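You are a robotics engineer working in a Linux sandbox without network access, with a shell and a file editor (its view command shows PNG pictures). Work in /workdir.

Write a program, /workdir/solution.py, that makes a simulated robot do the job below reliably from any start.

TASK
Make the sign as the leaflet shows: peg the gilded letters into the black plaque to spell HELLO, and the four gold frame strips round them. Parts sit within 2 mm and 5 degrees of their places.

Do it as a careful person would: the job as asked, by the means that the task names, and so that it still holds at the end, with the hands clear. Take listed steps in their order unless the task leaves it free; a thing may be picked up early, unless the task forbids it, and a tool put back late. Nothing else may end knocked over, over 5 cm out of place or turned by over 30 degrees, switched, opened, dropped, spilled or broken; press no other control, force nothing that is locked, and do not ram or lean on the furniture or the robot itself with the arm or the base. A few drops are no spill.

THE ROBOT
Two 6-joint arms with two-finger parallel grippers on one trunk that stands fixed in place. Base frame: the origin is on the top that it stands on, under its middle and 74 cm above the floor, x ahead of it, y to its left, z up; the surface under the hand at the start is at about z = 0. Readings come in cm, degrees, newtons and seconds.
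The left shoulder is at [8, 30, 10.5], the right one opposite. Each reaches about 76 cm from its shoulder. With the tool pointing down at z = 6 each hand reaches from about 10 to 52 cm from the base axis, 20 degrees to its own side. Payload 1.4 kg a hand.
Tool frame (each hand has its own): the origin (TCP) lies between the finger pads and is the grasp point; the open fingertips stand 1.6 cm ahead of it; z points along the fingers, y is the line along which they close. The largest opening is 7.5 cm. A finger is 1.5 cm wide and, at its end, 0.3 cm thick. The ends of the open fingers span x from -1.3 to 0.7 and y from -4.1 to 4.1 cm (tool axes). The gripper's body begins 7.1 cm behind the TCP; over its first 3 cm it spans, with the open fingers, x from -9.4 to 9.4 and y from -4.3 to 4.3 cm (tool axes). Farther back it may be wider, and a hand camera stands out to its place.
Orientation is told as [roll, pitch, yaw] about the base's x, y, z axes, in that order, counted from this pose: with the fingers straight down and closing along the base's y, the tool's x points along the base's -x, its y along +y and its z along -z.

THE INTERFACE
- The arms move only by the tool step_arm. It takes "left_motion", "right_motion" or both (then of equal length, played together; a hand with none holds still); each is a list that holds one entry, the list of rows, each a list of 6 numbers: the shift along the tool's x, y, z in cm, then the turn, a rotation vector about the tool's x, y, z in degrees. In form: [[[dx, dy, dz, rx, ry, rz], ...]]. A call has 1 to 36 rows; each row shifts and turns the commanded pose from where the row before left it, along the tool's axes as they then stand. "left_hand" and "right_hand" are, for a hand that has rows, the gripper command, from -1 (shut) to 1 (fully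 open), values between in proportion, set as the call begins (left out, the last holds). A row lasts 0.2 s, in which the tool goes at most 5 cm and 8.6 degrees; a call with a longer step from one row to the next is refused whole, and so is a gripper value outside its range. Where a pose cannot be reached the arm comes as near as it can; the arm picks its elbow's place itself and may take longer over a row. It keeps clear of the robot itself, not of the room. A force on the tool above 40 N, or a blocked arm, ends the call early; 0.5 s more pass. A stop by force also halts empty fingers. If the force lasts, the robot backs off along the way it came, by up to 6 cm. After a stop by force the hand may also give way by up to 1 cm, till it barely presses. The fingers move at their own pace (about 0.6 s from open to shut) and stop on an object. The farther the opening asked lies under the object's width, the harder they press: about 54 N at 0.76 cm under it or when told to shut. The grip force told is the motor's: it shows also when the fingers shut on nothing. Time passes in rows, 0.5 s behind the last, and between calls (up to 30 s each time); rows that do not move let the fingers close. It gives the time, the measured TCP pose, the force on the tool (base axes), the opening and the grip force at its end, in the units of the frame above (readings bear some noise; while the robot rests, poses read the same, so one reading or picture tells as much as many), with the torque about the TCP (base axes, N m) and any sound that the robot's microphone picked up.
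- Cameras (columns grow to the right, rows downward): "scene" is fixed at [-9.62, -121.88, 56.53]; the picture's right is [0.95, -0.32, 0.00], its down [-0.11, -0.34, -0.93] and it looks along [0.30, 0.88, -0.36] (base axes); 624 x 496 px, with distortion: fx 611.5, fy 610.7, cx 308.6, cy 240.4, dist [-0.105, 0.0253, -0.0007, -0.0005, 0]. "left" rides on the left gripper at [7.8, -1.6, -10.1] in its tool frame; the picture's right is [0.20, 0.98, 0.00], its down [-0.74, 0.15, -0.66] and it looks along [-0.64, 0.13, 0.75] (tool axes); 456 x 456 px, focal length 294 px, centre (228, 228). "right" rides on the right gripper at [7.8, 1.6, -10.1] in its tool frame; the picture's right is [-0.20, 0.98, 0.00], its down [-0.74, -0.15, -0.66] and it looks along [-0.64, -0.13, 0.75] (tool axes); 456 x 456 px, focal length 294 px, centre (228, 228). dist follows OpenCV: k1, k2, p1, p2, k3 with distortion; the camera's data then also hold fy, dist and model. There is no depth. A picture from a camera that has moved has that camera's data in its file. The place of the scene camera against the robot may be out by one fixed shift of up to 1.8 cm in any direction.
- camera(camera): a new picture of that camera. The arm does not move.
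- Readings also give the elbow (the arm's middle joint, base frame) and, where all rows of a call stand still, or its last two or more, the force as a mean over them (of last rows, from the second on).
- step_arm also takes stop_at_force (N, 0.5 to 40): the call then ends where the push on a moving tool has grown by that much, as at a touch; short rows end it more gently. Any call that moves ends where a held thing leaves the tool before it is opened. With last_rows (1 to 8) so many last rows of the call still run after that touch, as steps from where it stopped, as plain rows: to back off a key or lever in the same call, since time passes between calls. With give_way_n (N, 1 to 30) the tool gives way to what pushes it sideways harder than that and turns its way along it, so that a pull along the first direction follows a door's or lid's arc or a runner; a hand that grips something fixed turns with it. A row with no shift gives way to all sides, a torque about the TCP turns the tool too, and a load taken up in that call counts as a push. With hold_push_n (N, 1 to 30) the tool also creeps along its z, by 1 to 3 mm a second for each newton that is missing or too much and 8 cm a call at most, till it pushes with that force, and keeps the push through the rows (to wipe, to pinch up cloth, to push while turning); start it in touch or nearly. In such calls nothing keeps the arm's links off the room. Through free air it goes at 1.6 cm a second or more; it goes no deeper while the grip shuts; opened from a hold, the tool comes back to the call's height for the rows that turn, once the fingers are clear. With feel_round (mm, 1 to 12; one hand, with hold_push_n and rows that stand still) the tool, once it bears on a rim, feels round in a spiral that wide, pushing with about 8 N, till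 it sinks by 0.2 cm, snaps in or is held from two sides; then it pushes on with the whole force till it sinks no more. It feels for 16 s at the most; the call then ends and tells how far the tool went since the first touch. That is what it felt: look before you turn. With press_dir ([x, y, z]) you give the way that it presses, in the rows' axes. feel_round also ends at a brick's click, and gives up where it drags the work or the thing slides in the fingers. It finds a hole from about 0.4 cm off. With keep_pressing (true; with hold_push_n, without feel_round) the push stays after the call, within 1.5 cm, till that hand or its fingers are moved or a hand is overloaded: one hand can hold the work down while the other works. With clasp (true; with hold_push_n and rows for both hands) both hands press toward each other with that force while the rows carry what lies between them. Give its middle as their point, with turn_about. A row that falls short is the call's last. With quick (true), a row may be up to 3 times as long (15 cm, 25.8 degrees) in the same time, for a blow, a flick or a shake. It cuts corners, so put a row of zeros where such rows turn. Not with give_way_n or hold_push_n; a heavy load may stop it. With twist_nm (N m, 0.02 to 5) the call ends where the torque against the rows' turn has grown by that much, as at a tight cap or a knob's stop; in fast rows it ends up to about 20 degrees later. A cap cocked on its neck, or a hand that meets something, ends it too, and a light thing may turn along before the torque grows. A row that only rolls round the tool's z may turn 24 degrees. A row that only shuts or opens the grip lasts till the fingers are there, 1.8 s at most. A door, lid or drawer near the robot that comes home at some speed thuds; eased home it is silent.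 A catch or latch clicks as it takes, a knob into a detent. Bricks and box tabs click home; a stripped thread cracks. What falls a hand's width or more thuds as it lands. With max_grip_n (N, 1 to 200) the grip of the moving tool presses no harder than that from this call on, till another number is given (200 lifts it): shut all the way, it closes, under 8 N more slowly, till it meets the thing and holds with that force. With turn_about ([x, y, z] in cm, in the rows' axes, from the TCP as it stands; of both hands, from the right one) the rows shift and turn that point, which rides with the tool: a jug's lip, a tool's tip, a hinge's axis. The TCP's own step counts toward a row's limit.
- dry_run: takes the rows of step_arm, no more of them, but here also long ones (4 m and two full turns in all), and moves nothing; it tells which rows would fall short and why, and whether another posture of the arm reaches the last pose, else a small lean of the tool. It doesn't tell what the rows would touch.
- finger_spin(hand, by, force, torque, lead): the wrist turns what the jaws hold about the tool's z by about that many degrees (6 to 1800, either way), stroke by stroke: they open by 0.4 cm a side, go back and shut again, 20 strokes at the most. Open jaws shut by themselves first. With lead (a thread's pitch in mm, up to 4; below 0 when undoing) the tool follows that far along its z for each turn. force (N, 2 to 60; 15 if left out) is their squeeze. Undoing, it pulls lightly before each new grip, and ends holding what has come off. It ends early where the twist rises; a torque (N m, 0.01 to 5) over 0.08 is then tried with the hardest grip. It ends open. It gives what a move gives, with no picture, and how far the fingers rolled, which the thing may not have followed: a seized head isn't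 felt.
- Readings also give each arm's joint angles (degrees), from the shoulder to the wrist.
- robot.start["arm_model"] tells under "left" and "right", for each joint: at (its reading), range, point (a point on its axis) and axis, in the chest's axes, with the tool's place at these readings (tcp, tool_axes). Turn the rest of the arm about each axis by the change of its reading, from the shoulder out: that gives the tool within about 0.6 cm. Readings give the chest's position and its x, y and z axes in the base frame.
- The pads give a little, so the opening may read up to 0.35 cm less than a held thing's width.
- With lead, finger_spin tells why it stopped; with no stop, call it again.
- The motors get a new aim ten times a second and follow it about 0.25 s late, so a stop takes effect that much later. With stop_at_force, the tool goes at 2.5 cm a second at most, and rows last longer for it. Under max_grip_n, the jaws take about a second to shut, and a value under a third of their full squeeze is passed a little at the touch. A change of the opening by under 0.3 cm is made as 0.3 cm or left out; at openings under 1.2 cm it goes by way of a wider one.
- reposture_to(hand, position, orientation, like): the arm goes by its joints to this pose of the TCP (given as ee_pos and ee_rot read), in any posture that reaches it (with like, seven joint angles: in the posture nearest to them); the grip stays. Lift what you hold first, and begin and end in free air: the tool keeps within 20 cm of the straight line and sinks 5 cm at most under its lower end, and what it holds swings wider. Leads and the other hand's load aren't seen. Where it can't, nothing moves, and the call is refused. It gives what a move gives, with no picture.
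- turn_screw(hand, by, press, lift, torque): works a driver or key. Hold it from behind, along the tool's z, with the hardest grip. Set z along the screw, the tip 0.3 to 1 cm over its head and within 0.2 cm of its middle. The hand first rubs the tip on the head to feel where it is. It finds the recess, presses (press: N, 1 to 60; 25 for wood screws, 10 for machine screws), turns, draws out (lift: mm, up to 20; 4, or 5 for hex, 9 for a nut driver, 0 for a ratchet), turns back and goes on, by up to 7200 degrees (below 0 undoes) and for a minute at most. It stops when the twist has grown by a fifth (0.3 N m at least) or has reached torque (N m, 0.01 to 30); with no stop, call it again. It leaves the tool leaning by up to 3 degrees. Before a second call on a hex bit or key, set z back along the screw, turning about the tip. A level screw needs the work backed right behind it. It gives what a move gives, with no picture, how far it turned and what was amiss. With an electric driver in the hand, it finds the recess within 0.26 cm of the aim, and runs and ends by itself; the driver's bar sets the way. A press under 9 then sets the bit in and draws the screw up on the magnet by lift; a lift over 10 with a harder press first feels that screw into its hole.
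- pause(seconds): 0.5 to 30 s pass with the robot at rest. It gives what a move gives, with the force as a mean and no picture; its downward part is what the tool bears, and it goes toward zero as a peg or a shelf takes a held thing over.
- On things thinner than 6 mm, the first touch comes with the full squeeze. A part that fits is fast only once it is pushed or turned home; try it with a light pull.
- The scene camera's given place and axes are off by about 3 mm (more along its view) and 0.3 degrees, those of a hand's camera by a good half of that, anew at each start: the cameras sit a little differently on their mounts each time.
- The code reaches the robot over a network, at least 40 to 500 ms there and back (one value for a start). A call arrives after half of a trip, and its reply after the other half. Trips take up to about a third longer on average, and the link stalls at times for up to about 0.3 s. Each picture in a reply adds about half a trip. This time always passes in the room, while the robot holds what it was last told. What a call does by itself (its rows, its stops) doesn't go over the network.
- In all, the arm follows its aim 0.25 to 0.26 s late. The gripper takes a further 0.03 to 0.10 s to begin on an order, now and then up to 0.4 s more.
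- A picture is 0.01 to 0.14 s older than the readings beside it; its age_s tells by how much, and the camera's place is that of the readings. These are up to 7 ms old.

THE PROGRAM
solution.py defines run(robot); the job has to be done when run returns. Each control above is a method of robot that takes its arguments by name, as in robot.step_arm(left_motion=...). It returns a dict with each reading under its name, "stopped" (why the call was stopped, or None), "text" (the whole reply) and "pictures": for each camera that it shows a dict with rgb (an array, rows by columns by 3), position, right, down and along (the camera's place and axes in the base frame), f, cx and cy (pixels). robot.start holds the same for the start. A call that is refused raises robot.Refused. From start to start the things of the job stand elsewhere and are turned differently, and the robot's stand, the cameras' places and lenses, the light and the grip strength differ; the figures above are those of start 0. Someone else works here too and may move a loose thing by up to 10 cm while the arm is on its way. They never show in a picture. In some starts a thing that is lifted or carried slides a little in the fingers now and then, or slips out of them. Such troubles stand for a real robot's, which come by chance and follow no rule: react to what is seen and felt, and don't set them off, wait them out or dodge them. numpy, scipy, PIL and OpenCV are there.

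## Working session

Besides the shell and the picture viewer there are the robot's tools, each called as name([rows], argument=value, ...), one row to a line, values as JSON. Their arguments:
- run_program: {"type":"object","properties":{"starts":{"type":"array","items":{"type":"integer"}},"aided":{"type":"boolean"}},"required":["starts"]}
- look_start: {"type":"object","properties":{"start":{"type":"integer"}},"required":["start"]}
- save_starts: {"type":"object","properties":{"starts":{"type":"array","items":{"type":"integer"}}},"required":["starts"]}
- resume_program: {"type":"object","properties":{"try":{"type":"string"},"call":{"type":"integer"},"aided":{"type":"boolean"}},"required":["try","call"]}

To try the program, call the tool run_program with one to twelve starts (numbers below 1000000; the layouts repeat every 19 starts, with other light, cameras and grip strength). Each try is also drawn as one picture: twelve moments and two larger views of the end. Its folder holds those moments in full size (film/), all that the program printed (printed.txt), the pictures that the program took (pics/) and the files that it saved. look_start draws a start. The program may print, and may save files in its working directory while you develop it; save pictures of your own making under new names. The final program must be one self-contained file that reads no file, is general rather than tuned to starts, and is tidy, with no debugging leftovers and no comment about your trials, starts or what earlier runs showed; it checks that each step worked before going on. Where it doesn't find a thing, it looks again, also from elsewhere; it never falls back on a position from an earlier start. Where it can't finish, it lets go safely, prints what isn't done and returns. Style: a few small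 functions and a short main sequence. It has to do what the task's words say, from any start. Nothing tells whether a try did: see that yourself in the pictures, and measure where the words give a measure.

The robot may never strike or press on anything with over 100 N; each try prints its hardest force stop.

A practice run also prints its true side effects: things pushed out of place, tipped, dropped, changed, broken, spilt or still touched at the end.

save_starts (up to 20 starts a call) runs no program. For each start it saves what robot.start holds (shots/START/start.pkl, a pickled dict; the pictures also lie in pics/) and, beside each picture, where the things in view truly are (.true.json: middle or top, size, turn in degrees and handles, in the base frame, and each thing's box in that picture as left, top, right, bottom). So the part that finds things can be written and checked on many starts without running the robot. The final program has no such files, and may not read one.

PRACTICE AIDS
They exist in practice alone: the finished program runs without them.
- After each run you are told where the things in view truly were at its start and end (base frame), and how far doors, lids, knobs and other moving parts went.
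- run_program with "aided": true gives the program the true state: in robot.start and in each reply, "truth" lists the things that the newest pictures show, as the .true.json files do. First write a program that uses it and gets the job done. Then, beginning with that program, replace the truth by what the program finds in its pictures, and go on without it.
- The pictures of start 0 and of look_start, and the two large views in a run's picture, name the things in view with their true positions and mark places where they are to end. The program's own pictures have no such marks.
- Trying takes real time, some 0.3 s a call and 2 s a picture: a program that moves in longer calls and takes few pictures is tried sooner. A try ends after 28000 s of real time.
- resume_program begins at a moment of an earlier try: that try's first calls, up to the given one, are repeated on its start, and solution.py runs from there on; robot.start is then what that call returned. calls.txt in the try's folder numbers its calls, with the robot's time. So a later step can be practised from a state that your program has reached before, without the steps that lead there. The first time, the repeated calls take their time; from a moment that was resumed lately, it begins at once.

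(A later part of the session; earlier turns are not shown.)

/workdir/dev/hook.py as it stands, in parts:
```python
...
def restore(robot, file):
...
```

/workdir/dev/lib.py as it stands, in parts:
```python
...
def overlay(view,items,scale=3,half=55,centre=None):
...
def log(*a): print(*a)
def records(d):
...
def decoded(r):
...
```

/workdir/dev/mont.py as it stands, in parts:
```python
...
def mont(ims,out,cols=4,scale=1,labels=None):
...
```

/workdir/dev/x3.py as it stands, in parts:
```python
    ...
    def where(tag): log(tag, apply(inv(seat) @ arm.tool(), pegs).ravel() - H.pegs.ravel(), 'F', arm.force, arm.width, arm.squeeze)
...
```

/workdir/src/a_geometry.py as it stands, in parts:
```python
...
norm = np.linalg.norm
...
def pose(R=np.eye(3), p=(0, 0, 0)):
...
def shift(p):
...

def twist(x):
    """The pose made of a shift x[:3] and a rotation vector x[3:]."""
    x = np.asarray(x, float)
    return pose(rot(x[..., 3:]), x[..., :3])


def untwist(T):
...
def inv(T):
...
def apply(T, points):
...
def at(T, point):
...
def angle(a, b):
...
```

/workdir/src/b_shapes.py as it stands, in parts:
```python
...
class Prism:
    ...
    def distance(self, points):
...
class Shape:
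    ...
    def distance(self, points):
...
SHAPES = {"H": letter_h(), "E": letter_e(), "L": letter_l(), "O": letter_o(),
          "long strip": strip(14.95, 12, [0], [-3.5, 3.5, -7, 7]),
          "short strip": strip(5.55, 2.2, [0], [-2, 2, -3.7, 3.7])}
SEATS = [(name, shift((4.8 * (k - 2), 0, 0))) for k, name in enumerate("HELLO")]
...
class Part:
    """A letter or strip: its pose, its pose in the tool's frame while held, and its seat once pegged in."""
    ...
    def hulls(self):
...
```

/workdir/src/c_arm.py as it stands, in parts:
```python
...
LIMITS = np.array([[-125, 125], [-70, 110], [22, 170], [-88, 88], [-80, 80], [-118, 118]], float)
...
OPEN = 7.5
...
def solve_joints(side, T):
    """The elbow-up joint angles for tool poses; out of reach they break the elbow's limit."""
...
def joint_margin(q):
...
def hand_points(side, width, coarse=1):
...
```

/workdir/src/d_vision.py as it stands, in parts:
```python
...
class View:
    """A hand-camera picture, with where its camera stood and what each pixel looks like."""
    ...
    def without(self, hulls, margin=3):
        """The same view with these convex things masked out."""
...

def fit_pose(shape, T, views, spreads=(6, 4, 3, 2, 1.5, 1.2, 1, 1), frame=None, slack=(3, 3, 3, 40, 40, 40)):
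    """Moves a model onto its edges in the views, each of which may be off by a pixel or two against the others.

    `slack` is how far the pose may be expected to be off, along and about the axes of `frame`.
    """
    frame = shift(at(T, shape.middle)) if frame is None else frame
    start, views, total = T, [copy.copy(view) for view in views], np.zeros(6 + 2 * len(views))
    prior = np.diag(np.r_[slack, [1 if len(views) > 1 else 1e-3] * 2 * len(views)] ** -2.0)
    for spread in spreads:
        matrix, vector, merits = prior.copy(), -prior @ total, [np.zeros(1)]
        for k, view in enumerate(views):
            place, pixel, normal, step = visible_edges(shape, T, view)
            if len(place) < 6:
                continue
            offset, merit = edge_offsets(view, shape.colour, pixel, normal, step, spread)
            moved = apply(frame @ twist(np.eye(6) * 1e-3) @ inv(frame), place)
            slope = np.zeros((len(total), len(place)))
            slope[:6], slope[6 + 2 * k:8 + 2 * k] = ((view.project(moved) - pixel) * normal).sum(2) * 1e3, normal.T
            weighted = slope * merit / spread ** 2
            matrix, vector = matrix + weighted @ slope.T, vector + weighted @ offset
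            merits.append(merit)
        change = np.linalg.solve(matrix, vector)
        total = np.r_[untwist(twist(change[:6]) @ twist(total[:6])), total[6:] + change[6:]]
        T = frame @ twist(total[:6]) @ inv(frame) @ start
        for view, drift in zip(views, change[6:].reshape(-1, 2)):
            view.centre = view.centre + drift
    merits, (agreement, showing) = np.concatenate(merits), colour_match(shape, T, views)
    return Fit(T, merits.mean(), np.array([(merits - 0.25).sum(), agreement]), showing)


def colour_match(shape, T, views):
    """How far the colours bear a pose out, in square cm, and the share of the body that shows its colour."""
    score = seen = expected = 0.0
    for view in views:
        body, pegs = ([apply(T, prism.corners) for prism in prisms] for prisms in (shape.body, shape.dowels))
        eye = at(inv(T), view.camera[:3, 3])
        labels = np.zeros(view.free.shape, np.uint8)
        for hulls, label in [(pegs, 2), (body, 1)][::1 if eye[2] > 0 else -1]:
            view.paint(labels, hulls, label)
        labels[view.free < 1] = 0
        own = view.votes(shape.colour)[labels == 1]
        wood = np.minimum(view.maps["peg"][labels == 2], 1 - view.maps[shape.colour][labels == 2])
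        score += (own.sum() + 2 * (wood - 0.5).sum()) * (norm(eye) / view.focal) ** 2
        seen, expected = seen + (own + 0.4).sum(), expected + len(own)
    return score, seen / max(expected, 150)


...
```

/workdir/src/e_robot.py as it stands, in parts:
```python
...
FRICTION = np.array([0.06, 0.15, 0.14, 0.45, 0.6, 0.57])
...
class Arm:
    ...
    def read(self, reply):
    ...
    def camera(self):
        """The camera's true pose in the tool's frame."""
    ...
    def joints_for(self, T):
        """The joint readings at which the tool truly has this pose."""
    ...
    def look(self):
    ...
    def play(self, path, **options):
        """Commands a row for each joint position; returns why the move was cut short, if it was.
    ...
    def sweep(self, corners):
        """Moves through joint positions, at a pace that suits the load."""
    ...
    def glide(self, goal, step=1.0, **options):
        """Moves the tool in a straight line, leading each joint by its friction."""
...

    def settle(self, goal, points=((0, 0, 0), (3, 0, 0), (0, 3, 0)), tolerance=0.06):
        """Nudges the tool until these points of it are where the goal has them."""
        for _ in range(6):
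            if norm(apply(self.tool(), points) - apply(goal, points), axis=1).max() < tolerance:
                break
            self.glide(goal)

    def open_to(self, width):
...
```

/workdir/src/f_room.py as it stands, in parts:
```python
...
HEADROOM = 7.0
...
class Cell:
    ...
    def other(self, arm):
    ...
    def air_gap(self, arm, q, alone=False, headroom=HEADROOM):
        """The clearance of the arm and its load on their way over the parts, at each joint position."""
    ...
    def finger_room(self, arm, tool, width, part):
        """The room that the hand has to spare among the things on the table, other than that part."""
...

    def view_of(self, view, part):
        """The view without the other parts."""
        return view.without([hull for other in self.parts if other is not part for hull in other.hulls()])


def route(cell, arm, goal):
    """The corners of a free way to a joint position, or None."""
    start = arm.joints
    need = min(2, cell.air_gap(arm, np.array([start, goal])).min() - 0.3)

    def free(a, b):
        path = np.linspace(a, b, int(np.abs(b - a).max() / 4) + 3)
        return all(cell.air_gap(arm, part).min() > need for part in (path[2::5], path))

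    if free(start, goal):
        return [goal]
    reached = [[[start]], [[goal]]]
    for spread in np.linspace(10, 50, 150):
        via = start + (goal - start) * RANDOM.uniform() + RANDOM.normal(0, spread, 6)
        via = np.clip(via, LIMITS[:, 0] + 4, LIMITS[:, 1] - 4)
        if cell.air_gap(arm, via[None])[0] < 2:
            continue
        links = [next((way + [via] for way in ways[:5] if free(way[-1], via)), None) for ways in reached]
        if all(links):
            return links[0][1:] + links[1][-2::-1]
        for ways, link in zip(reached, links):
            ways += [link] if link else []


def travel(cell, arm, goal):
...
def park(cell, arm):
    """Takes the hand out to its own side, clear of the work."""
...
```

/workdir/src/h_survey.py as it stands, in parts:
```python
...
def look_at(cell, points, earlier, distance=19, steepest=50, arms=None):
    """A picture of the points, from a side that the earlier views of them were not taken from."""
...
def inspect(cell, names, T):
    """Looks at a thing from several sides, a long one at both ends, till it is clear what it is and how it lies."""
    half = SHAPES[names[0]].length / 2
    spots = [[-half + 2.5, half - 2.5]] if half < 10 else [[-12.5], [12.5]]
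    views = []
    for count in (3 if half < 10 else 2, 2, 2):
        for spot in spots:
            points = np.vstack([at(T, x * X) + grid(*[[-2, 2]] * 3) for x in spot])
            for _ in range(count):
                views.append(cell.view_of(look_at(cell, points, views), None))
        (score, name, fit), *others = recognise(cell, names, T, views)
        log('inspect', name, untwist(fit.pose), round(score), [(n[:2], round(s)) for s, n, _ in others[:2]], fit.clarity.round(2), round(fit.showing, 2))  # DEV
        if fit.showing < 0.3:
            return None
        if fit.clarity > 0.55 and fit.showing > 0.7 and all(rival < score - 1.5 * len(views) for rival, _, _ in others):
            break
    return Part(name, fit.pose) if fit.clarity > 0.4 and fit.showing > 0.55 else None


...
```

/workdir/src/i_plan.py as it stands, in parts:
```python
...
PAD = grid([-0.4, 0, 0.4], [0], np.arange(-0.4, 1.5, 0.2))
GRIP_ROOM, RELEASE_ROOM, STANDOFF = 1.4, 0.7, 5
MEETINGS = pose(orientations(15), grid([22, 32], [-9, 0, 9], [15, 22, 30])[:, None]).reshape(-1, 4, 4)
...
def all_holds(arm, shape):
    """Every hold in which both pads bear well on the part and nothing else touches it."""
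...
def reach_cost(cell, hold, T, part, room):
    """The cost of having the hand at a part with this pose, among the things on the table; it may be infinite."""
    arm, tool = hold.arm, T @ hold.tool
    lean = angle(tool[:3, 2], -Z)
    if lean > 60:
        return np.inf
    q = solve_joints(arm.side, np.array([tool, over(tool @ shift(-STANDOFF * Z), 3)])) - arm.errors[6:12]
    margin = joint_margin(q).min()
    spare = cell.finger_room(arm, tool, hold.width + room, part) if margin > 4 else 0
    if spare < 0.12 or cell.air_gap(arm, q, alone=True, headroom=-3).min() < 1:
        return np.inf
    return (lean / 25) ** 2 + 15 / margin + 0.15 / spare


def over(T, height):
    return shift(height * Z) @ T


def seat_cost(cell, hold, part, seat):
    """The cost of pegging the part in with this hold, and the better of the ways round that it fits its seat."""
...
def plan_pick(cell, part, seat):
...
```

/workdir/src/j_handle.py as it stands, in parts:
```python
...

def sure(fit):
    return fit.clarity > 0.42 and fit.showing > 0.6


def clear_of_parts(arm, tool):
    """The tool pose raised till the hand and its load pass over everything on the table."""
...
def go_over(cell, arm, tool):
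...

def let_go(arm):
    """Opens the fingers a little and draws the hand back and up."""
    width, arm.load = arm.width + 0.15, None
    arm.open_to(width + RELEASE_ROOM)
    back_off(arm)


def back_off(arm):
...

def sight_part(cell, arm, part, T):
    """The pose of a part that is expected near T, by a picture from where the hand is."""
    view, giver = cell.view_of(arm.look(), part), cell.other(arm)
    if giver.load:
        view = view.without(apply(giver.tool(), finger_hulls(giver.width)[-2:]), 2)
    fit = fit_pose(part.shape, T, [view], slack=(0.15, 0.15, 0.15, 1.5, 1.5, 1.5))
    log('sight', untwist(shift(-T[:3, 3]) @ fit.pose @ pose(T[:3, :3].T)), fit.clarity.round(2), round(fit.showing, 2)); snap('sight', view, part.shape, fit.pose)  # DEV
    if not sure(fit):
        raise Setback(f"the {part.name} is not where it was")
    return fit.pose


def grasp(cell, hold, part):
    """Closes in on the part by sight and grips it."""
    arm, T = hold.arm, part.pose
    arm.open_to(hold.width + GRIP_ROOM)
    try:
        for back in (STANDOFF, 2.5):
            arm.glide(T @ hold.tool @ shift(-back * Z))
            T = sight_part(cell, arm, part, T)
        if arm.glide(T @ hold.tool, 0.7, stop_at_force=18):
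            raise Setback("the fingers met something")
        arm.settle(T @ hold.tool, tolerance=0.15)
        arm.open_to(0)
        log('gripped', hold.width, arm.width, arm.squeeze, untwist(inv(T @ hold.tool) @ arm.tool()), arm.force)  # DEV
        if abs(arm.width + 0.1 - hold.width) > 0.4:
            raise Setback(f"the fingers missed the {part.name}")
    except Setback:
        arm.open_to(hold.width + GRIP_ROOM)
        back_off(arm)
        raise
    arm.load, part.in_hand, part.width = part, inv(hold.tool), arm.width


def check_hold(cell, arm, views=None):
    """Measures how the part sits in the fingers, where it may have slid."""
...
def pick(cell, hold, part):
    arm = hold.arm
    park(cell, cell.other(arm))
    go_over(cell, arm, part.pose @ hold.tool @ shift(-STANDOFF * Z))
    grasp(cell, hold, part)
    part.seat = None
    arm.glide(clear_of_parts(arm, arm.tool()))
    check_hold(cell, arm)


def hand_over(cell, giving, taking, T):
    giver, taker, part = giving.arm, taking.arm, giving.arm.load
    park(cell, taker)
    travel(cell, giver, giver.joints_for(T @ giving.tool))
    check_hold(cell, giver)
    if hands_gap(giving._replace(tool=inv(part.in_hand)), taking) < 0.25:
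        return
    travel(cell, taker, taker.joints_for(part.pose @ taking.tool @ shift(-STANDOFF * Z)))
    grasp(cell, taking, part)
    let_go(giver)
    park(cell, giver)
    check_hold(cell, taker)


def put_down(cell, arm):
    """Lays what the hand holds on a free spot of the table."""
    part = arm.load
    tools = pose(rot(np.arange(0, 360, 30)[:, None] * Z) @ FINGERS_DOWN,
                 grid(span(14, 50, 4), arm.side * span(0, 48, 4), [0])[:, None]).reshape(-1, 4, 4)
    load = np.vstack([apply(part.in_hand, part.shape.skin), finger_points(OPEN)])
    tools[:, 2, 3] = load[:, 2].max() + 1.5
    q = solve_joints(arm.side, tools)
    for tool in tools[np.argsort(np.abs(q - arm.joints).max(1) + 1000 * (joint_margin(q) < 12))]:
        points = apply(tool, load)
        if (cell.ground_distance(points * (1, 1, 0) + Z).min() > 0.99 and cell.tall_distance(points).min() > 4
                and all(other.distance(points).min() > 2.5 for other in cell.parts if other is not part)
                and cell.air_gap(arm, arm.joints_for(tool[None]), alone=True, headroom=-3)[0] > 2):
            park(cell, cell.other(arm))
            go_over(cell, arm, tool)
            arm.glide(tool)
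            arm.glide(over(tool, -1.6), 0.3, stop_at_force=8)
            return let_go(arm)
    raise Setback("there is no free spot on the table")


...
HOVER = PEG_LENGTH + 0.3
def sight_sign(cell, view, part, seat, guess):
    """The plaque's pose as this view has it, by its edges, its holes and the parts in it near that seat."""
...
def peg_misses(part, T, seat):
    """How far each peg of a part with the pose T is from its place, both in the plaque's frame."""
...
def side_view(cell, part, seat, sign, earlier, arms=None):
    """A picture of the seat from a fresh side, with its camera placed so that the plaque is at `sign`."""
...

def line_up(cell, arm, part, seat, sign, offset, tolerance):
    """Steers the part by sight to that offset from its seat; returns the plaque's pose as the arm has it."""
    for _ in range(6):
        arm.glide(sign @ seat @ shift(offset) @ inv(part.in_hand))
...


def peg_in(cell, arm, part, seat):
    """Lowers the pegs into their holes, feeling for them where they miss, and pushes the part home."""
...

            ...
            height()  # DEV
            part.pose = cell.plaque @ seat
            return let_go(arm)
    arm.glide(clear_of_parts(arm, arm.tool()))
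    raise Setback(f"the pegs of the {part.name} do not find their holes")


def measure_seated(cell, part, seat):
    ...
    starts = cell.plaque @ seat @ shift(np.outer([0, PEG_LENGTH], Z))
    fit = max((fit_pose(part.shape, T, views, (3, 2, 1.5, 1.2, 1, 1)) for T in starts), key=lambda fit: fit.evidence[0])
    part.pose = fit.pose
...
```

View /workdir/v/a.png

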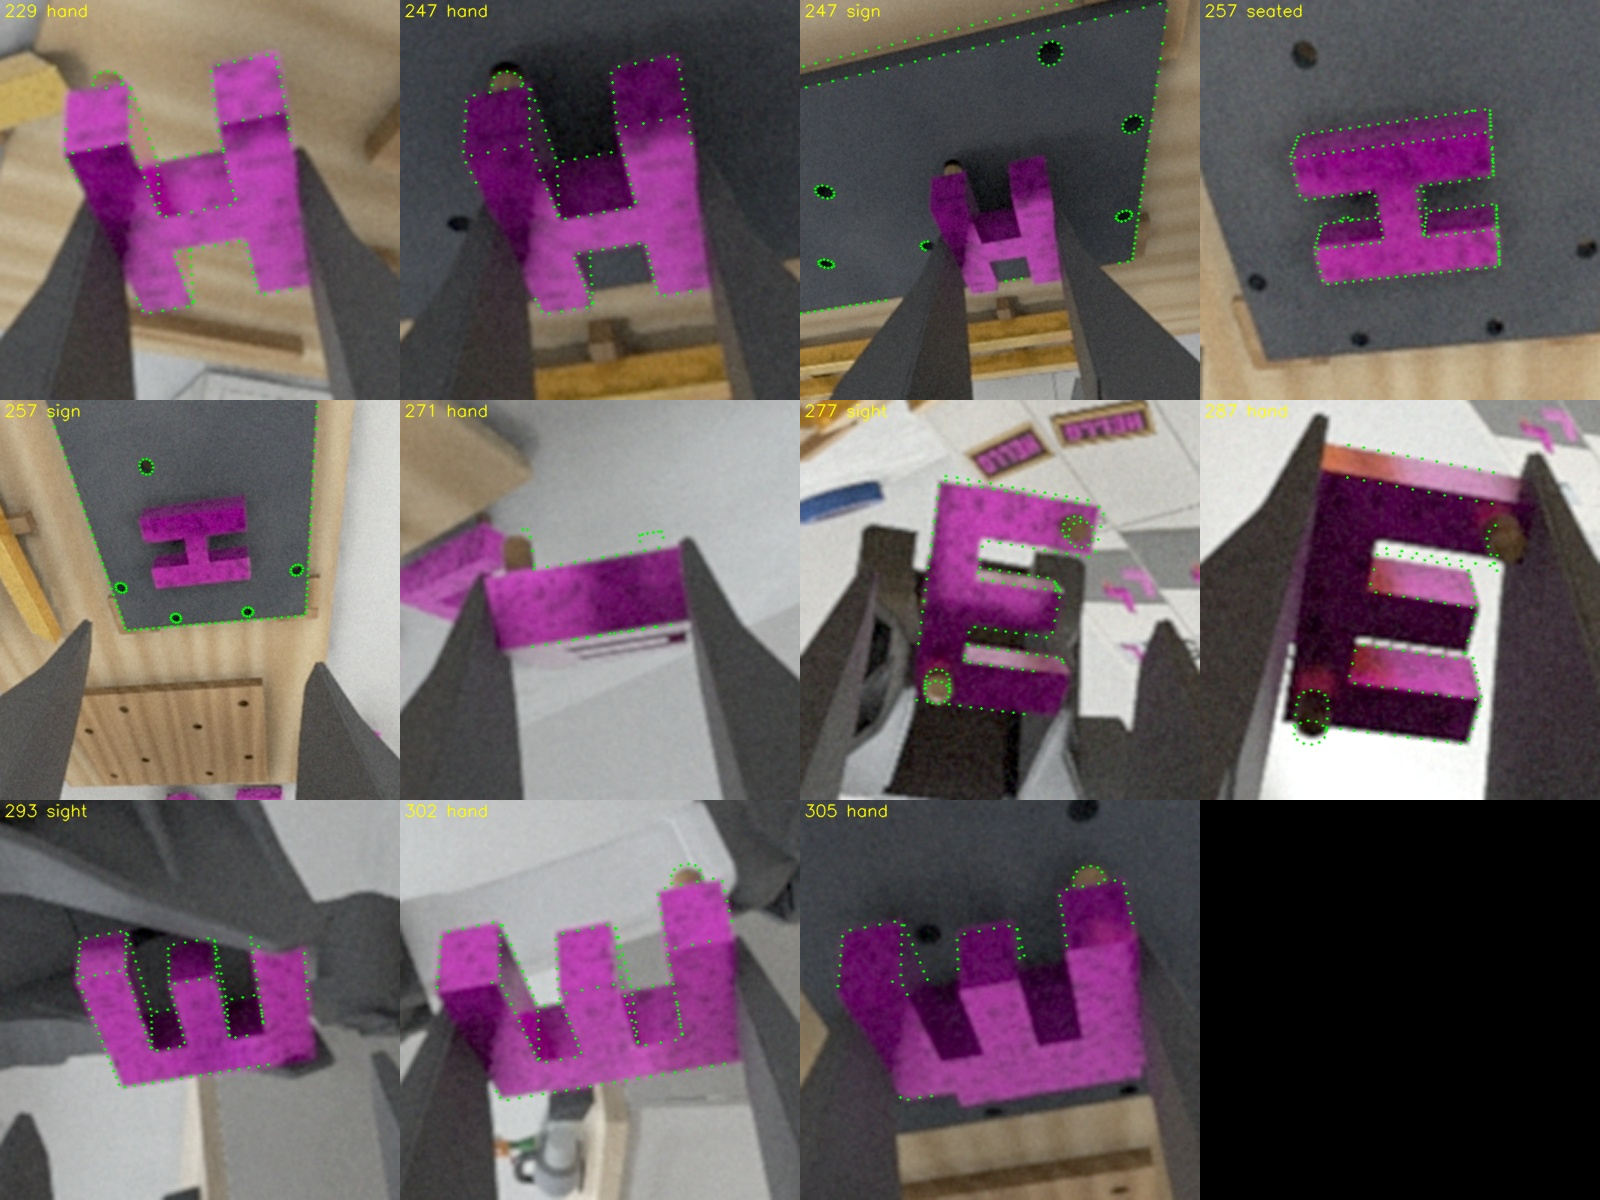

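```bash
cd /workdir && cat >> dev/lib.py <<'EOF'
def rundir(s): return glob.glob(f"/workdir/runs/{s.replace('_','_start')}"+('' if '_' in s else '*'))[0]
def cell_at(d,call): return restore(None,f'{rundir(d)}/cp_{call}.pkl')
def views_of(d,cell,calls,first=0):
    out={}; calls=set(calls); cell=copy.deepcopy(cell); k=first
    for a in cell.arms: a.load=None
    for name,kw,r in records(rundir(d))[1:]:
        if 'refused' in r: continue
        k+=1
        if name=='camera':
            if k in calls:
                a=cell.arms[kw['camera']=='right']; t=a.tool(); out[k]=View(decoded(r)['pictures'][a.name],t@a.camera(),t,a.width,a.white); out[k].arm=a.name
        else: cell.arms['right_motion' in kw].read(r)
    return out
EOF
cat > dev/t28.py <<'EOF'
exec(open('/workdir/dev/lib.py').read())
cell=cell_at('013',257); part=[p for p in cell.parts if p.name=='E'][0]; arm=cell.arms[0]; seat=SEATS[1][1]
for h in all_holds(arm,part.shape):
    if h.cost<3 and angle(h.tool[:3,2],-Z)<20:
        tool=part.pose@h.tool; q=solve_joints(1,np.array([tool,over(tool@shift(-5*Z),3)]))-arm.errors[6:12]
        print(untwist(h.tool),h.width,round(h.cost,1),joint_margin(q),round(cell.finger_room(arm,tool,h.width+1.4,part),2),cell.air_gap(arm,q,True,-3),np.round(seat_cost(cell,h,part,seat)[0],1))
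V=views_of('013',cell,range(181,196)); print(V.keys())
T=twist([37.21,-24.49,1.58,-86.23,14.95,-15.61]); sh=SHAPES['short strip']
ims=[overlay(v,[(sh,T)],2,100) for v in V.values()][:4]
V=views_of('013',cell,range(121,131)); T=twist([45.45,-5.33,1.96,2.34,-1.42,-90.02])
ims+=[overlay(v,[(SHAPES['long strip'],T)],2,100,at(T,(12.5 if k>1 else -12.5)*X)) for k,v in enumerate(V.values())][:4]
mont(ims,'v/a.png',4)
EOF
python dev/t28.py
```

```text
[  0.     0.     2.05   0.   180.     0.  ] 5 2.5 [-56.23 -53.88] 0.85 [-56.23 -53.88] inf
[  0.     0.     1.78   0.   180.     0.  ] 5 1.7 [-56.37 -54.  ] 0.59 [-56.37 -54.  ] inf
[  0.    0.    1.2   0.  180.    0. ] 5 1.7 [-56.67 -54.26] 0.03 [-56.67 -54.26] inf
[   0.35    0.      2.     -0.   -165.     -0.  ] 5 2.3 [-58.12 -53.88] 0.96 [-58.12 -53.88] inf
[   0.28    0.      1.74   -0.   -165.     -0.  ] 5 1.8 [-58.34 -54.12] 0.69 [-58.34 -54.12] inf
[   0.13    0.      1.18   -0.   -165.     -0.  ] 5 1.5 [-58.83 -54.61] 0.12 [-58.83 -54.61] inf
[ -0.35   0.     2.     0.   165.     0.  ] 5 2.3 [-54.94 -53.57] 0.67 [-54.94 -53.57] 1.6
[ -0.28   0.     1.74   0.   165.     0.  ] 5 1.8 [-55.02 -53.64] 0.48 [-55.02 -53.64] 2.2
[ -0.13   0.     1.18   0.   165.     0.  ] 5 1.5 [-55.2  -53.78] -0.02 [-55.2  -53.78] inf
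[  0.     0.     2.05 180.    -0.     0.  ] 5 2.5 [25.53  6.52] 0.73 [0.37 1.88] inf
[  0.     0.     1.78 180.    -0.     0.  ] 5 1.7 [26.21  7.13] 0.6 [0.16 1.9 ] inf
[  0.    0.    1.2 180.   -0.    0. ] 5 1.7 [27.68  8.44] 0.04 [-0.28  1.96] inf
[  0.35   0.     2.   178.46   0.   -23.49] 5 2.3 [29.97 13.75] 0.93 [-3.53  0.25] inf
[  0.28   0.     1.74 178.46   0.   -23.49] 5 1.8 [29.51 14.39] 0.69 [-3.67  0.1 ] inf
[  0.13   0.     1.18 178.46   0.   -23.49] 5 1.5 [28.56 15.76] 0.11 [-3.85 -0.18] inf
[ -0.35   0.     2.   178.46  -0.    23.49] 5 2.3 [16.3  -1.67] 0.44 [ 2.01 -1.67] inf
[ -0.28   0.     1.74 178.46  -0.    23.49] 5 1.8 [16.93 -1.07] 0.34 [ 1.92 -1.07] inf
[ -0.13   0.     1.18 178.46  -0.    23.49] 5 1.5 [18.3   0.21] -0.0 [1.78 0.21] inf
[ -1.1    0.     2.05   0.   180.     0.  ] 5 2.6 [-56.46 -54.25] -0.05 [-56.46 -54.25] inf
[ -1.1    0.     1.78   0.   180.     0.  ] 5 1.8 [-56.59 -54.36] -0.1 [-56.59 -54.36] inf
[ -1.1   0.    1.2   0.  180.    0. ] 5 1.8 [-56.87 -54.6 ] -0.2 [-56.87 -54.6 ] inf
[  -0.75    0.      2.     -0.   -165.     -0.  ] 5 2.4 [-58.48 -54.67] -0.02 [-58.48 -54.67] inf
[  -0.82    0.      1.74   -0.   -165.     -0.  ] 5 1.9 [-58.68 -54.88] -0.1 [-58.68 -54.88] inf
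[  -0.97    0.      1.18   -0.   -165.     -0.  ] 5 1.6 [-59.12 -55.33] -0.19 [-59.12 -55.33] inf
[ -1.45   0.     2.     0.   165.     0.  ] 5 2.4 [-55.07 -53.75] -0.19 [-55.07 -53.75] 2.7
[ -1.38   0.     1.74   0.   165.     0.  ] 5 1.9 [-55.15 -53.82] -0.1 [-55.15 -53.82] 3.3
[ -1.23   0.     1.18   0.   165.     0.  ] 5 1.6 [-55.33 -53.96] -0.26 [-55.33 -53.96] inf
[ -1.1    0.     2.05 180.    -0.     0.  ] 5 2.6 [26.02  7.12] -0.07 [1.08 2.45] inf
[ -1.1    0.     1.78 180.    -0.     0.  ] 5 1.8 [26.69  7.73] -0.19 [0.89 2.47] inf
[ -1.1   0.    1.2 180.   -0.    0. ] 5 1.8 [28.14  9.04] -0.4 [0.51 2.53] inf
[ -0.75   0.     2.   178.46   0.   -23.49] 5 2.4 [31.48 15.15] 0.03 [-2.8   0.74] inf
[ -0.82   0.     1.74 178.46   0.   -23.49] 5 1.9 [31.05 15.79] -0.15 [-2.87  0.62] inf
[ -0.97   0.     1.18 178.46   0.   -23.49] 5 1.6 [30.13 17.17] -0.26 [-2.93  0.41] inf
[ -1.45   0.     2.   178.46  -0.    23.49] 5 2.4 [16.05 -1.82] -0.27 [ 2.83 -1.82] inf
[ -1.38   0.     1.74 178.46  -0.    23.49] 5 1.9 [16.68 -1.22] -0.21 [ 2.74 -1.22] inf
[ -1.23   0.     1.18 178.46  -0.    23.49] 5 1.6 [18.03  0.08] -0.41 [2.6  0.08] inf
[  1.1    0.     2.05   0.   180.     0.  ] 5 2.7 [-55.96 -53.46] 1.09 [-55.96 -53.46] inf
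[  1.1    0.     1.78   0.   180.     0.  ] 5 1.9 [-56.11 -53.59] 0.83 [-56.11 -53.59] inf
[  1.1   0.    1.2   0.  180.    0. ] 5 1.9 [-56.43 -53.86] 0.27 [-56.43 -53.86] inf
[   1.45    0.      2.     -0.   -165.     -0.  ] 5 2.5 [-57.67 -52.91] 1.19 [-57.67 -52.91] inf
[   1.38    0.      1.74   -0.   -165.     -0.  ] 5 2.0 [-57.92 -53.17] 0.93 [-57.92 -53.17] inf
[   1.23    0.      1.18   -0.   -165.     -0.  ] 5 1.7 [-58.46 -53.73] 0.35 [-58.46 -53.73] inf
[  0.75   0.     2.     0.   165.     0.  ] 5 2.5 [-54.79 -53.37] 0.96 [-54.79 -53.37] 2.5
[  0.82   0.     1.74   0.   165.     0.  ] 5 2.0 [-54.88 -53.44] 0.72 [-54.88 -53.44] 3.3
[  0.97   0.     1.18   0.   165.     0.  ] 5 1.7 [-55.07 -53.59] 0.21 [-55.07 -53.59] inf
[  1.1    0.     2.05 180.    -0.     0.  ] 5 2.7 [24.91  5.82] 1.1 [-0.2   1.32] inf
[  1.1    0.     1.78 180.    -0.     0.  ] 5 1.9 [25.6   6.43] 0.84 [-0.44  1.33] inf
[  1.1   0.    1.2 180.   -0.    0. ] 5 1.9 [27.07  7.73] 0.28 [-0.93  1.39] inf
[  1.45   0.     2.   178.46   0.   -23.49] 5 2.5 [28.55 12.24] 1.19 [-3.81 -0.1 ] inf
[  1.38   0.     1.74 178.46   0.   -23.49] 5 2.0 [28.08 12.87] 0.92 [-4.02 -0.29] inf
[  1.23   0.     1.18 178.46   0.   -23.49] 5 1.7 [27.09 14.23] 0.35 [-4.39 -0.66] inf
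[  0.75   0.     2.   178.46  -0.    23.49] 5 2.5 [16.45 -1.63] 0.98 [ 1.19 -1.63] inf
[  0.82   0.     1.74 178.46  -0.    23.49] 5 2.0 [17.08 -1.03] 0.74 [ 1.11 -1.03] inf
[  0.97   0.     1.18 178.46  -0.    23.49] 5 1.7 [18.45  0.24] 0.24 [0.97 0.24] inf
[  0.     1.95   1.78 127.28 127.28   0.  ] 3.6 3.0 [23.15  3.91] 0.12 [2.91 3.91] inf
[  0.     1.95   1.2  127.28 127.28   0.  ] 3.6 3.0 [24.65  5.18] -0.04 [2.94 4.4 ] inf
[   0.      1.82    1.18 -119.27 -119.27  -15.7 ] 3.6 2.8 [25.46  5.35] -0.16 [3.15 4.14] inf
[  0.     2.08   1.18 119.27 119.27 -15.7 ] 3.6 2.8 [22.13  3.05] -0.02 [2.61 3.05] inf
[   0.      1.95    1.78  127.28 -127.28    0.  ] 3.6 3.0 [23.58  4.34] 0.13 [2.55 4.34] inf
[   0.      1.95    1.2   127.28 -127.28    0.  ] 3.6 3.0 [25.09  5.64] -0.0 [2.57 4.53] inf
[   0.      1.82    1.18 -119.27  119.27   15.7 ] 3.6 2.8 [23.61  3.31] -0.12 [2.46 3.31] inf
[   0.      2.08    1.18  119.27 -119.27   15.7 ] 3.6 2.8 [24.32  5.23] 0.0 [2.95 4.88] inf
[   0.     -2.08    1.18 -119.27 -119.27  -15.7 ] 3.6 2.9 [24.64  5.08] -0.81 [2.75 4.61] inf
[  0.    -1.82   1.18 119.27 119.27 -15.7 ] 3.6 2.9 [24.86  5.4 ] -0.81 [2.63 4.27] inf
[   0.     -2.08    1.18 -119.27  119.27   15.7 ] 3.6 2.9 [16.32  1.29] -0.72 [3.1  1.29] inf
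[   0.     -1.82    1.18  119.27 -119.27   15.7 ] 3.6 2.9 [25.66  6.18] -0.82 [2.61 4.35] inf
dict_keys([183, 185, 187, 189, 191, 193, 195])
```

View /workdir/v/a.png

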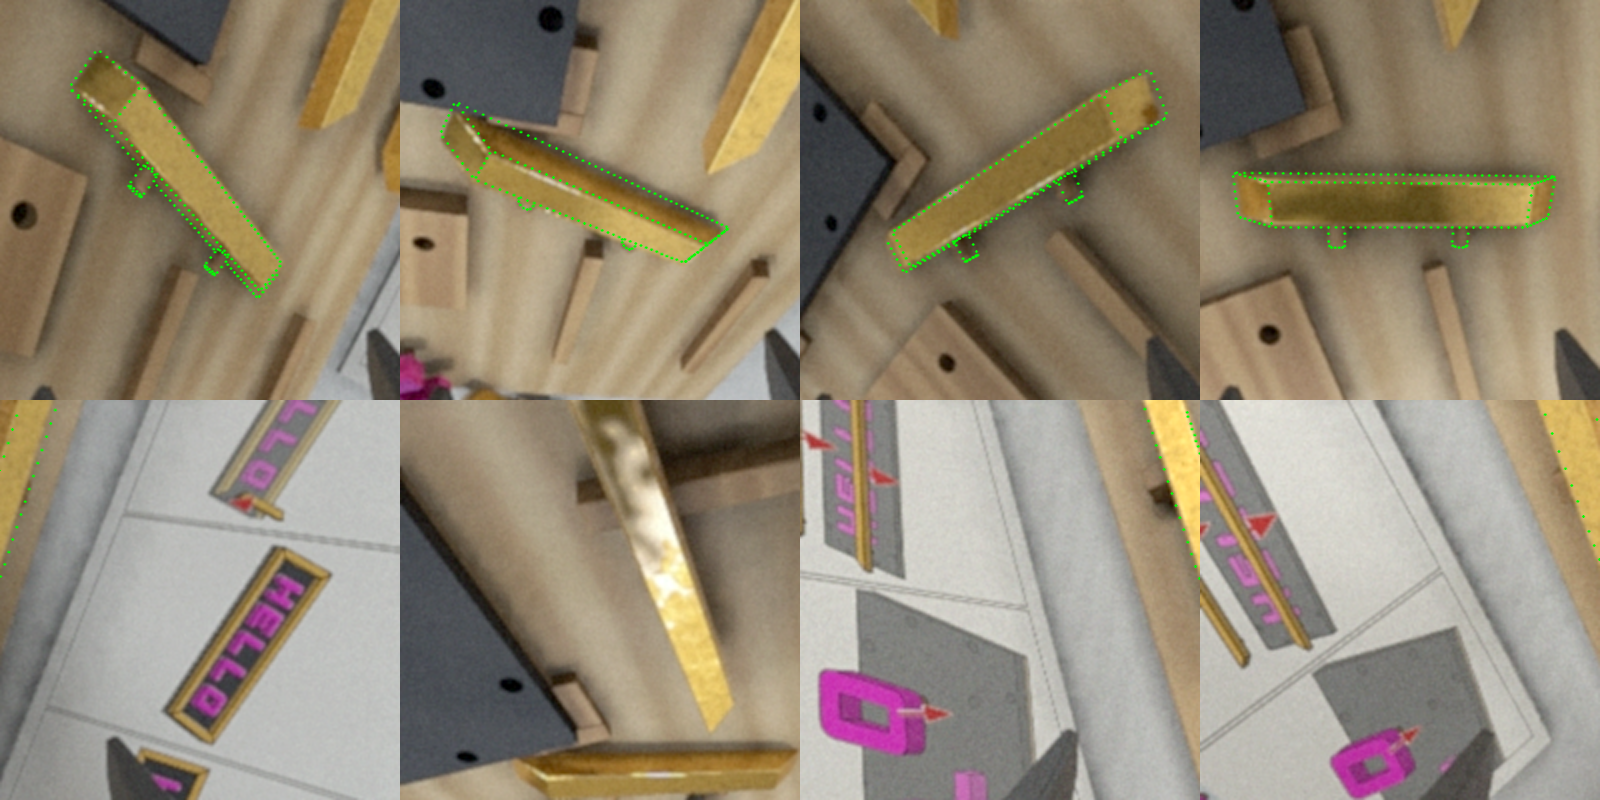

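```bash
cd /workdir && cat > dev/ed.py <<'EOF'
def sub(f, a, b):
    import glob
    f=glob.glob(f'/workdir/src/{f}_*.py')[0] if len(f)==1 else f
    s=open(f).read(); assert s.count(a)==1,(f,a,s.count(a)); open(f,'w').write(s.replace(a,b))
def cut(f, a, b, new):
    import glob
    f=glob.glob(f'/workdir/src/{f}_*.py')[0]
    s=open(f).read(); i=s.index(a); j=s.index(b,i+1) if b else len(s); open(f,'w').write(s[:i]+new+s[j:])
EOF
python - <<'EOF'
exec(open('/workdir/dev/ed.py').read())
cut('f','    def view_of','def route(','''    def view_of(self, view, part=None):
        """The view without the known parts that stand in front of this one, or without all of them."""
        eye = view.camera[:3, 3]
        reach = part.distance(eye[None]) + 1 if part else np.inf
        return view.without([hull for other in self.parts if other is not part and other.distance(eye[None]) < reach
                             for hull in other.hulls()])


''')
sub('h','cell.view_of(look_at(cell, points, views), None)','cell.view_of(look_at(cell, points, views))')
sub('h','''        if fit.clarity > 0.55 and fit.showing > 0.7 and all(rival < score - 1.5 * len(views) for rival, _, _ in others):
            break
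    return Part(name, fit.pose) if fit.clarity > 0.4 and fit.showing > 0.55 else None''','''        lead = 0.7 if "strip" in name else 2
        if sure(fit, 0.1) and all(rival < score - lead * len(views) for rival, _, _ in others):
            break
    return Part(name, fit.pose) if sure(fit) else None''')
cut('j','def sure(','def let_go','''def overhead(arm, tool):
    """The joints for the tool raised till the hand and its load clear the parts, leaning where it has to."""
    points = hand_points(arm.side, OPEN, 3)
    if arm.load:
        points = np.vstack([points, apply(arm.load.in_hand, arm.load.shape.corners)])
    q = np.clip(arm.joints_for(over(tool, np.arange(0, 20, 0.5)[:, None])), LIMITS[:, 0] + 2, LIMITS[:, 1] - 2)
    return q[np.argmax(apply(arm.tool(q), points)[..., 2].min(1) > HEADROOM)]


def go_to(cell, arm, tool):
    """Brings the tool over the parts and down to a pose near them."""
    park(cell, cell.other(arm))
    travel(cell, arm, overhead(arm, tool))
    arm.sweep([arm.joints_for(tool)])


def withdraw(arm, way):
    """Moves the tool straight that way, then up clear of the parts."""
    clear = shift(way) @ arm.tool()
    arm.glide(clear, 1.2)
    arm.sweep([overhead(arm, clear)])


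''')
cut('j','def let_go','def sight_part','''def let_go(arm, width):
    arm.load = None
    arm.open_to(width)
    withdraw(arm, -STANDOFF * arm.tool()[:3, 2])


''')
sub('j','''        arm.open_to(hold.width + GRIP_ROOM)
        back_off(arm)
''','''        let_go(arm, hold.width + GRIP_ROOM)
''')
sub('j','''    park(cell, cell.other(arm))
    go_over(cell, arm, part.pose @ hold.tool @ shift(-STANDOFF * Z))''','''    go_to(cell, arm, part.pose @ hold.tool @ shift(-STANDOFF * Z))''')
sub('j','''    arm.glide(clear_of_parts(arm, arm.tool()))
    check_hold''','''    withdraw(arm, LIFT * Z)
    check_hold''')
sub('j','let_go(giver)','let_go(giver, part.width + GRIP_ROOM)'.replace('part.width','giving.width'))
sub('j','''            park(cell, cell.other(arm))
            go_over(cell, arm, tool)
            arm.glide(tool)
''','''            go_to(cell, arm, tool)
''')
sub('j','''stop_at_force=8)
            return let_go(arm)''','''stop_at_force=8)
            return let_go(arm, part.width + GRIP_ROOM)''')
sub('j','''            part.pose = cell.plaque @ seat
            return let_go(arm)
    arm.glide(clear_of_parts(arm, arm.tool()))''','''            part.pose = cell.plaque @ seat
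            return let_go(arm, part.width + 0.1 + RELEASE_ROOM)
    withdraw(arm, LIFT * Z)''')
sub('j','''    park(cell, cell.other(arm))
    go_over(cell, arm, cell.plaque @ seat @ inv(part.in_hand))
    outward = 0.4 * Y * (part.name == "short strip")
    sign = line_up(cell, arm, part, seat, cell.plaque, outward + 2.5 * Z, 0.2)
    if part.shape.length > 20:
        own = cell.view_of(arm.look(), part)
        check_hold(cell, arm, [own, side_view(cell, part, seat, sign, [own], [cell.other(arm)])])
    arm.glide(sign @ seat @ shift(outward + HOVER * Z) @ inv(part.in_hand))
    for _ in range(3):
        sign = line_up(cell, arm, part, seat, sign, HOVER * Z, 0.06)
''','''    go_to(cell, arm, cell.plaque @ seat @ shift(LIFT * Z) @ inv(part.in_hand))
    view = arm.look()
    check_hold(cell, arm, [cell.view_of(view, part)])
    sign = sight_sign(cell, view, part, seat, cell.plaque)
    if part.shape.length > 20:
        check_hold(cell, arm, [view, side_view(cell, part, seat, sign, [view], [cell.other(arm)])])
    for _ in range(3):
        sign = line_up(cell, arm, part, seat, sign)
''')
cut('j','def line_up','def peg_in','''def line_up(cell, arm, part, seat, sign):
    """Steers the part by sight to just over its holes; returns the plaque's pose as the arm has it."""
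    outward = 0.35 * (part.name == "short strip") * seat[:3, 1]
    for tolerance in np.linspace(0.05, 0.1, 6):
        arm.ease_down(sign @ over(seat, HOVER) @ inv(part.in_hand), sign[:3, :3] @ outward)
        view = arm.look()
        check_hold(cell, arm, [cell.view_of(view, part)])
        sign = sight_sign(cell, view, part, seat, sign)
        misses = peg_misses(part, inv(sign) @ part.pose, over(seat, HOVER))
        log('line up', misses.ravel(), arm.force)  # DEV
        if norm(misses * (1, 1, 0.3), axis=1).max() < tolerance:
            break
    return sign


''')
sub('j','(3, 2, 1.5, 1.2, 1, 1)) for T','(3, 2, 1.5, 1.2, 1, 1), drift=0.1) for T')
sub('e','''    def settle(''','''    def ease_down(self, goal, aside):
        """Comes down on a pose, each joint arriving from the same side every time so that its play is taken up."""
        path = self.joints_for(shift([aside + 0.9 * Z] * 3 + [aside + 0.5 * Z, aside / 2 + 0.2 * Z, 0 * Z, 0 * Z]) @ goal)
        way = np.where(path[-1] - path[0] > -0.1, 1, -1)
        return self.play(path + way * FRICTION * np.c_[[0, -3, 0, 1, 1, 1, 1]])

    def settle(''')
sub('d','''frame=None, slack=(3, 3, 3, 40, 40, 40)):
    """Moves a model onto its edges in the views, each of which may be off by a pixel or two against the others.
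''','''frame=None, slack=(3, 3, 3, 40, 40, 40), drift=1):
    """Moves a model onto its edges in the views, each of which may be off by `drift` pixels against the others.
''')
sub('d','[1 if len(views) > 1 else 1e-3]','[drift if len(views) > 1 else 1e-3]')
sub('d','''        for view, drift in zip(views, change[6:].reshape(-1, 2)):
            view.centre = view.centre + drift''','''        for view, pixels in zip(views, change[6:].reshape(-1, 2)):
            view.centre = view.centre + pixels''')
sub('d','''def colour_match''','''def sure(fit, margin=0):
    return fit.clarity > 0.3 + margin and fit.showing > 0.55 + margin


def colour_match''')
sub('i','GRIP_ROOM, RELEASE_ROOM, STANDOFF = 1.4, 0.7, 5','GRIP_ROOM, RELEASE_ROOM, STANDOFF, LIFT = 1.4, 0.6, 4.5, 3')
sub('i','np.array([tool, over(tool @ shift(-STANDOFF * Z), 3)])','np.array([tool, tool @ shift(-STANDOFF * Z), over(tool, LIFT)])')
sub('i','if margin > 4 else 0','if margin > 3 else 0')
sub('i','spare < 0.12','spare < 0.1')
sub('i','''def over(T, height):
    return shift(height * Z) @ T


''','')
sub('a','''def twist(x)''','''def over(T, height):
    return shift(height * Z) @ T


def twist(x)''')
sub('j','(STANDOFF, 2.5)','(STANDOFF, 2.3)')
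EOF
cat > dev/t29.py <<'EOF'
exec(open('/workdir/dev/lib.py').read())
cell=cell_at('013',257); V=views_of('013',cell,[255,257]); H=[p for p in cell.parts if p.name=='H'][0]; seat=H.seat
vs=[]
for v in V.values():
    v.camera=cell.plaque@inv(sight_sign(cell,v,H,seat,cell.plaque))@v.camera; vs.append(v); print(at(inv(H.pose),v.camera[:3,3]))
for vv in (vs,vs[:1],vs[1:]):
  for d in (1,.1):
    f=fit_pose(H.shape,H.pose,vv,(3,2,1.5,1.2,1,1),drift=d); print(d,untwist(inv(H.pose)@f.pose),f.clarity)
mont([overlay(v,[(H.shape,H.pose)],6,55) for v in vs],'v/a.png',2)
for name,seat in SEATS:
    for p in cell.parts:
        if p.name==name and p.seat is None:
            t=time.time(); c,h,tk,T=plan_pick(cell,p,seat); print(name,round(c,1),h and (h.arm.name,untwist(h.tool),h.width),tk and untwist(tk.tool),round(time.time()-t,1))
EOF
python dev/t29.py
```

```text
  sign [ 0.06 -0.04  0.02 -0.01 -0.11 -0.  ] 0.7 [96. 70.] 0.72
[-11.19   0.61  20.56]
  sign [-0.07  0.01 -0.07 -0.03 -0.03 -0.03] 0.73 [69. 60.] 0.97
[ 8.81 -2.8  20.11]
1 [ 0.01  0.    0.17 -0.07 -1.08  0.23] 0.5545176871449705
0.1 [-0.    0.02  0.04 -0.09 -1.37  0.25] 0.5469127784660253
1 [-0.13  0.03  0.23 -0.   -1.14  0.18] 0.6205192581491792
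0.1 [-0.13  0.03  0.23 -0.   -1.14  0.18] 0.6205192581491792
1 [ 0.02  0.04  0.11  1.55 -0.31 -0.47] 0.49559077670909313
0.1 [ 0.02  0.04  0.11  1.55 -0.31 -0.47] 0.49559077670909313
E 10.2 ('left', array([   0.  ,    1.95,    1.78,  127.28, -127.28,    0.  ]), 3.6) None 0.7
L 9.3 ('left', array([ -1.6,   0. ,   2. ,   0. , 165. ,   0. ]), 5) None 0.6
L 6.9 ('left', array([  -1.25,    0.15,    2.  , -119.27,  119.27,   15.7 ]), 1.1) None 0.2
L 9.4 ('left', array([ -1.6,   0. ,   2. ,   0. , 165. ,   0. ]), 5) None 0.2
L 7.3 ('left', array([  -1.25,    0.15,    2.  , -119.27,  119.27,   15.7 ]), 1.1) None 0.2
O 6.4 ('left', array([  0.67,   0.  ,   1.87, 173.87,   0.  , -46.59]), 5) None 0.8
long strip 5.2 ('right', array([  0.35,   0.  ,   2.  , 178.46,   0.  , -23.49]), 1.2) None 0.7
long strip 18.0 ('right', array([ -0.13,   0.  ,   1.18,   0.  , 165.  ,   0.  ]), 1.2) [  4.67   0.     0.03   0.   -60.    -0.  ] 1.6
long strip 17.9 ('right', array([  0.28,   0.  ,   1.74, 178.46,   0.  , -23.49]), 1.2) [ -4.67   0.     0.02  90.     0.   155.88] 1.7
long strip 4.7 ('right', array([ -0.35,   0.  ,   2.  ,   0.  , 165.  ,   0.  ]), 1.2) None 0.2
short strip 19.6 ('right', array([  -0.28,    1.04,    0.7 ,  -15.7 ,  119.27, -119.27]), 1.4) [   3.35    0.      0.7   127.28    0.   -127.28] 6.4
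short strip 18.4 ('right', array([  -0.28,    1.04,    0.7 ,  -15.7 ,  119.27, -119.27]), 1.4) [   3.3     0.      0.35  109.58   -0.   -142.8 ] 3.3
```

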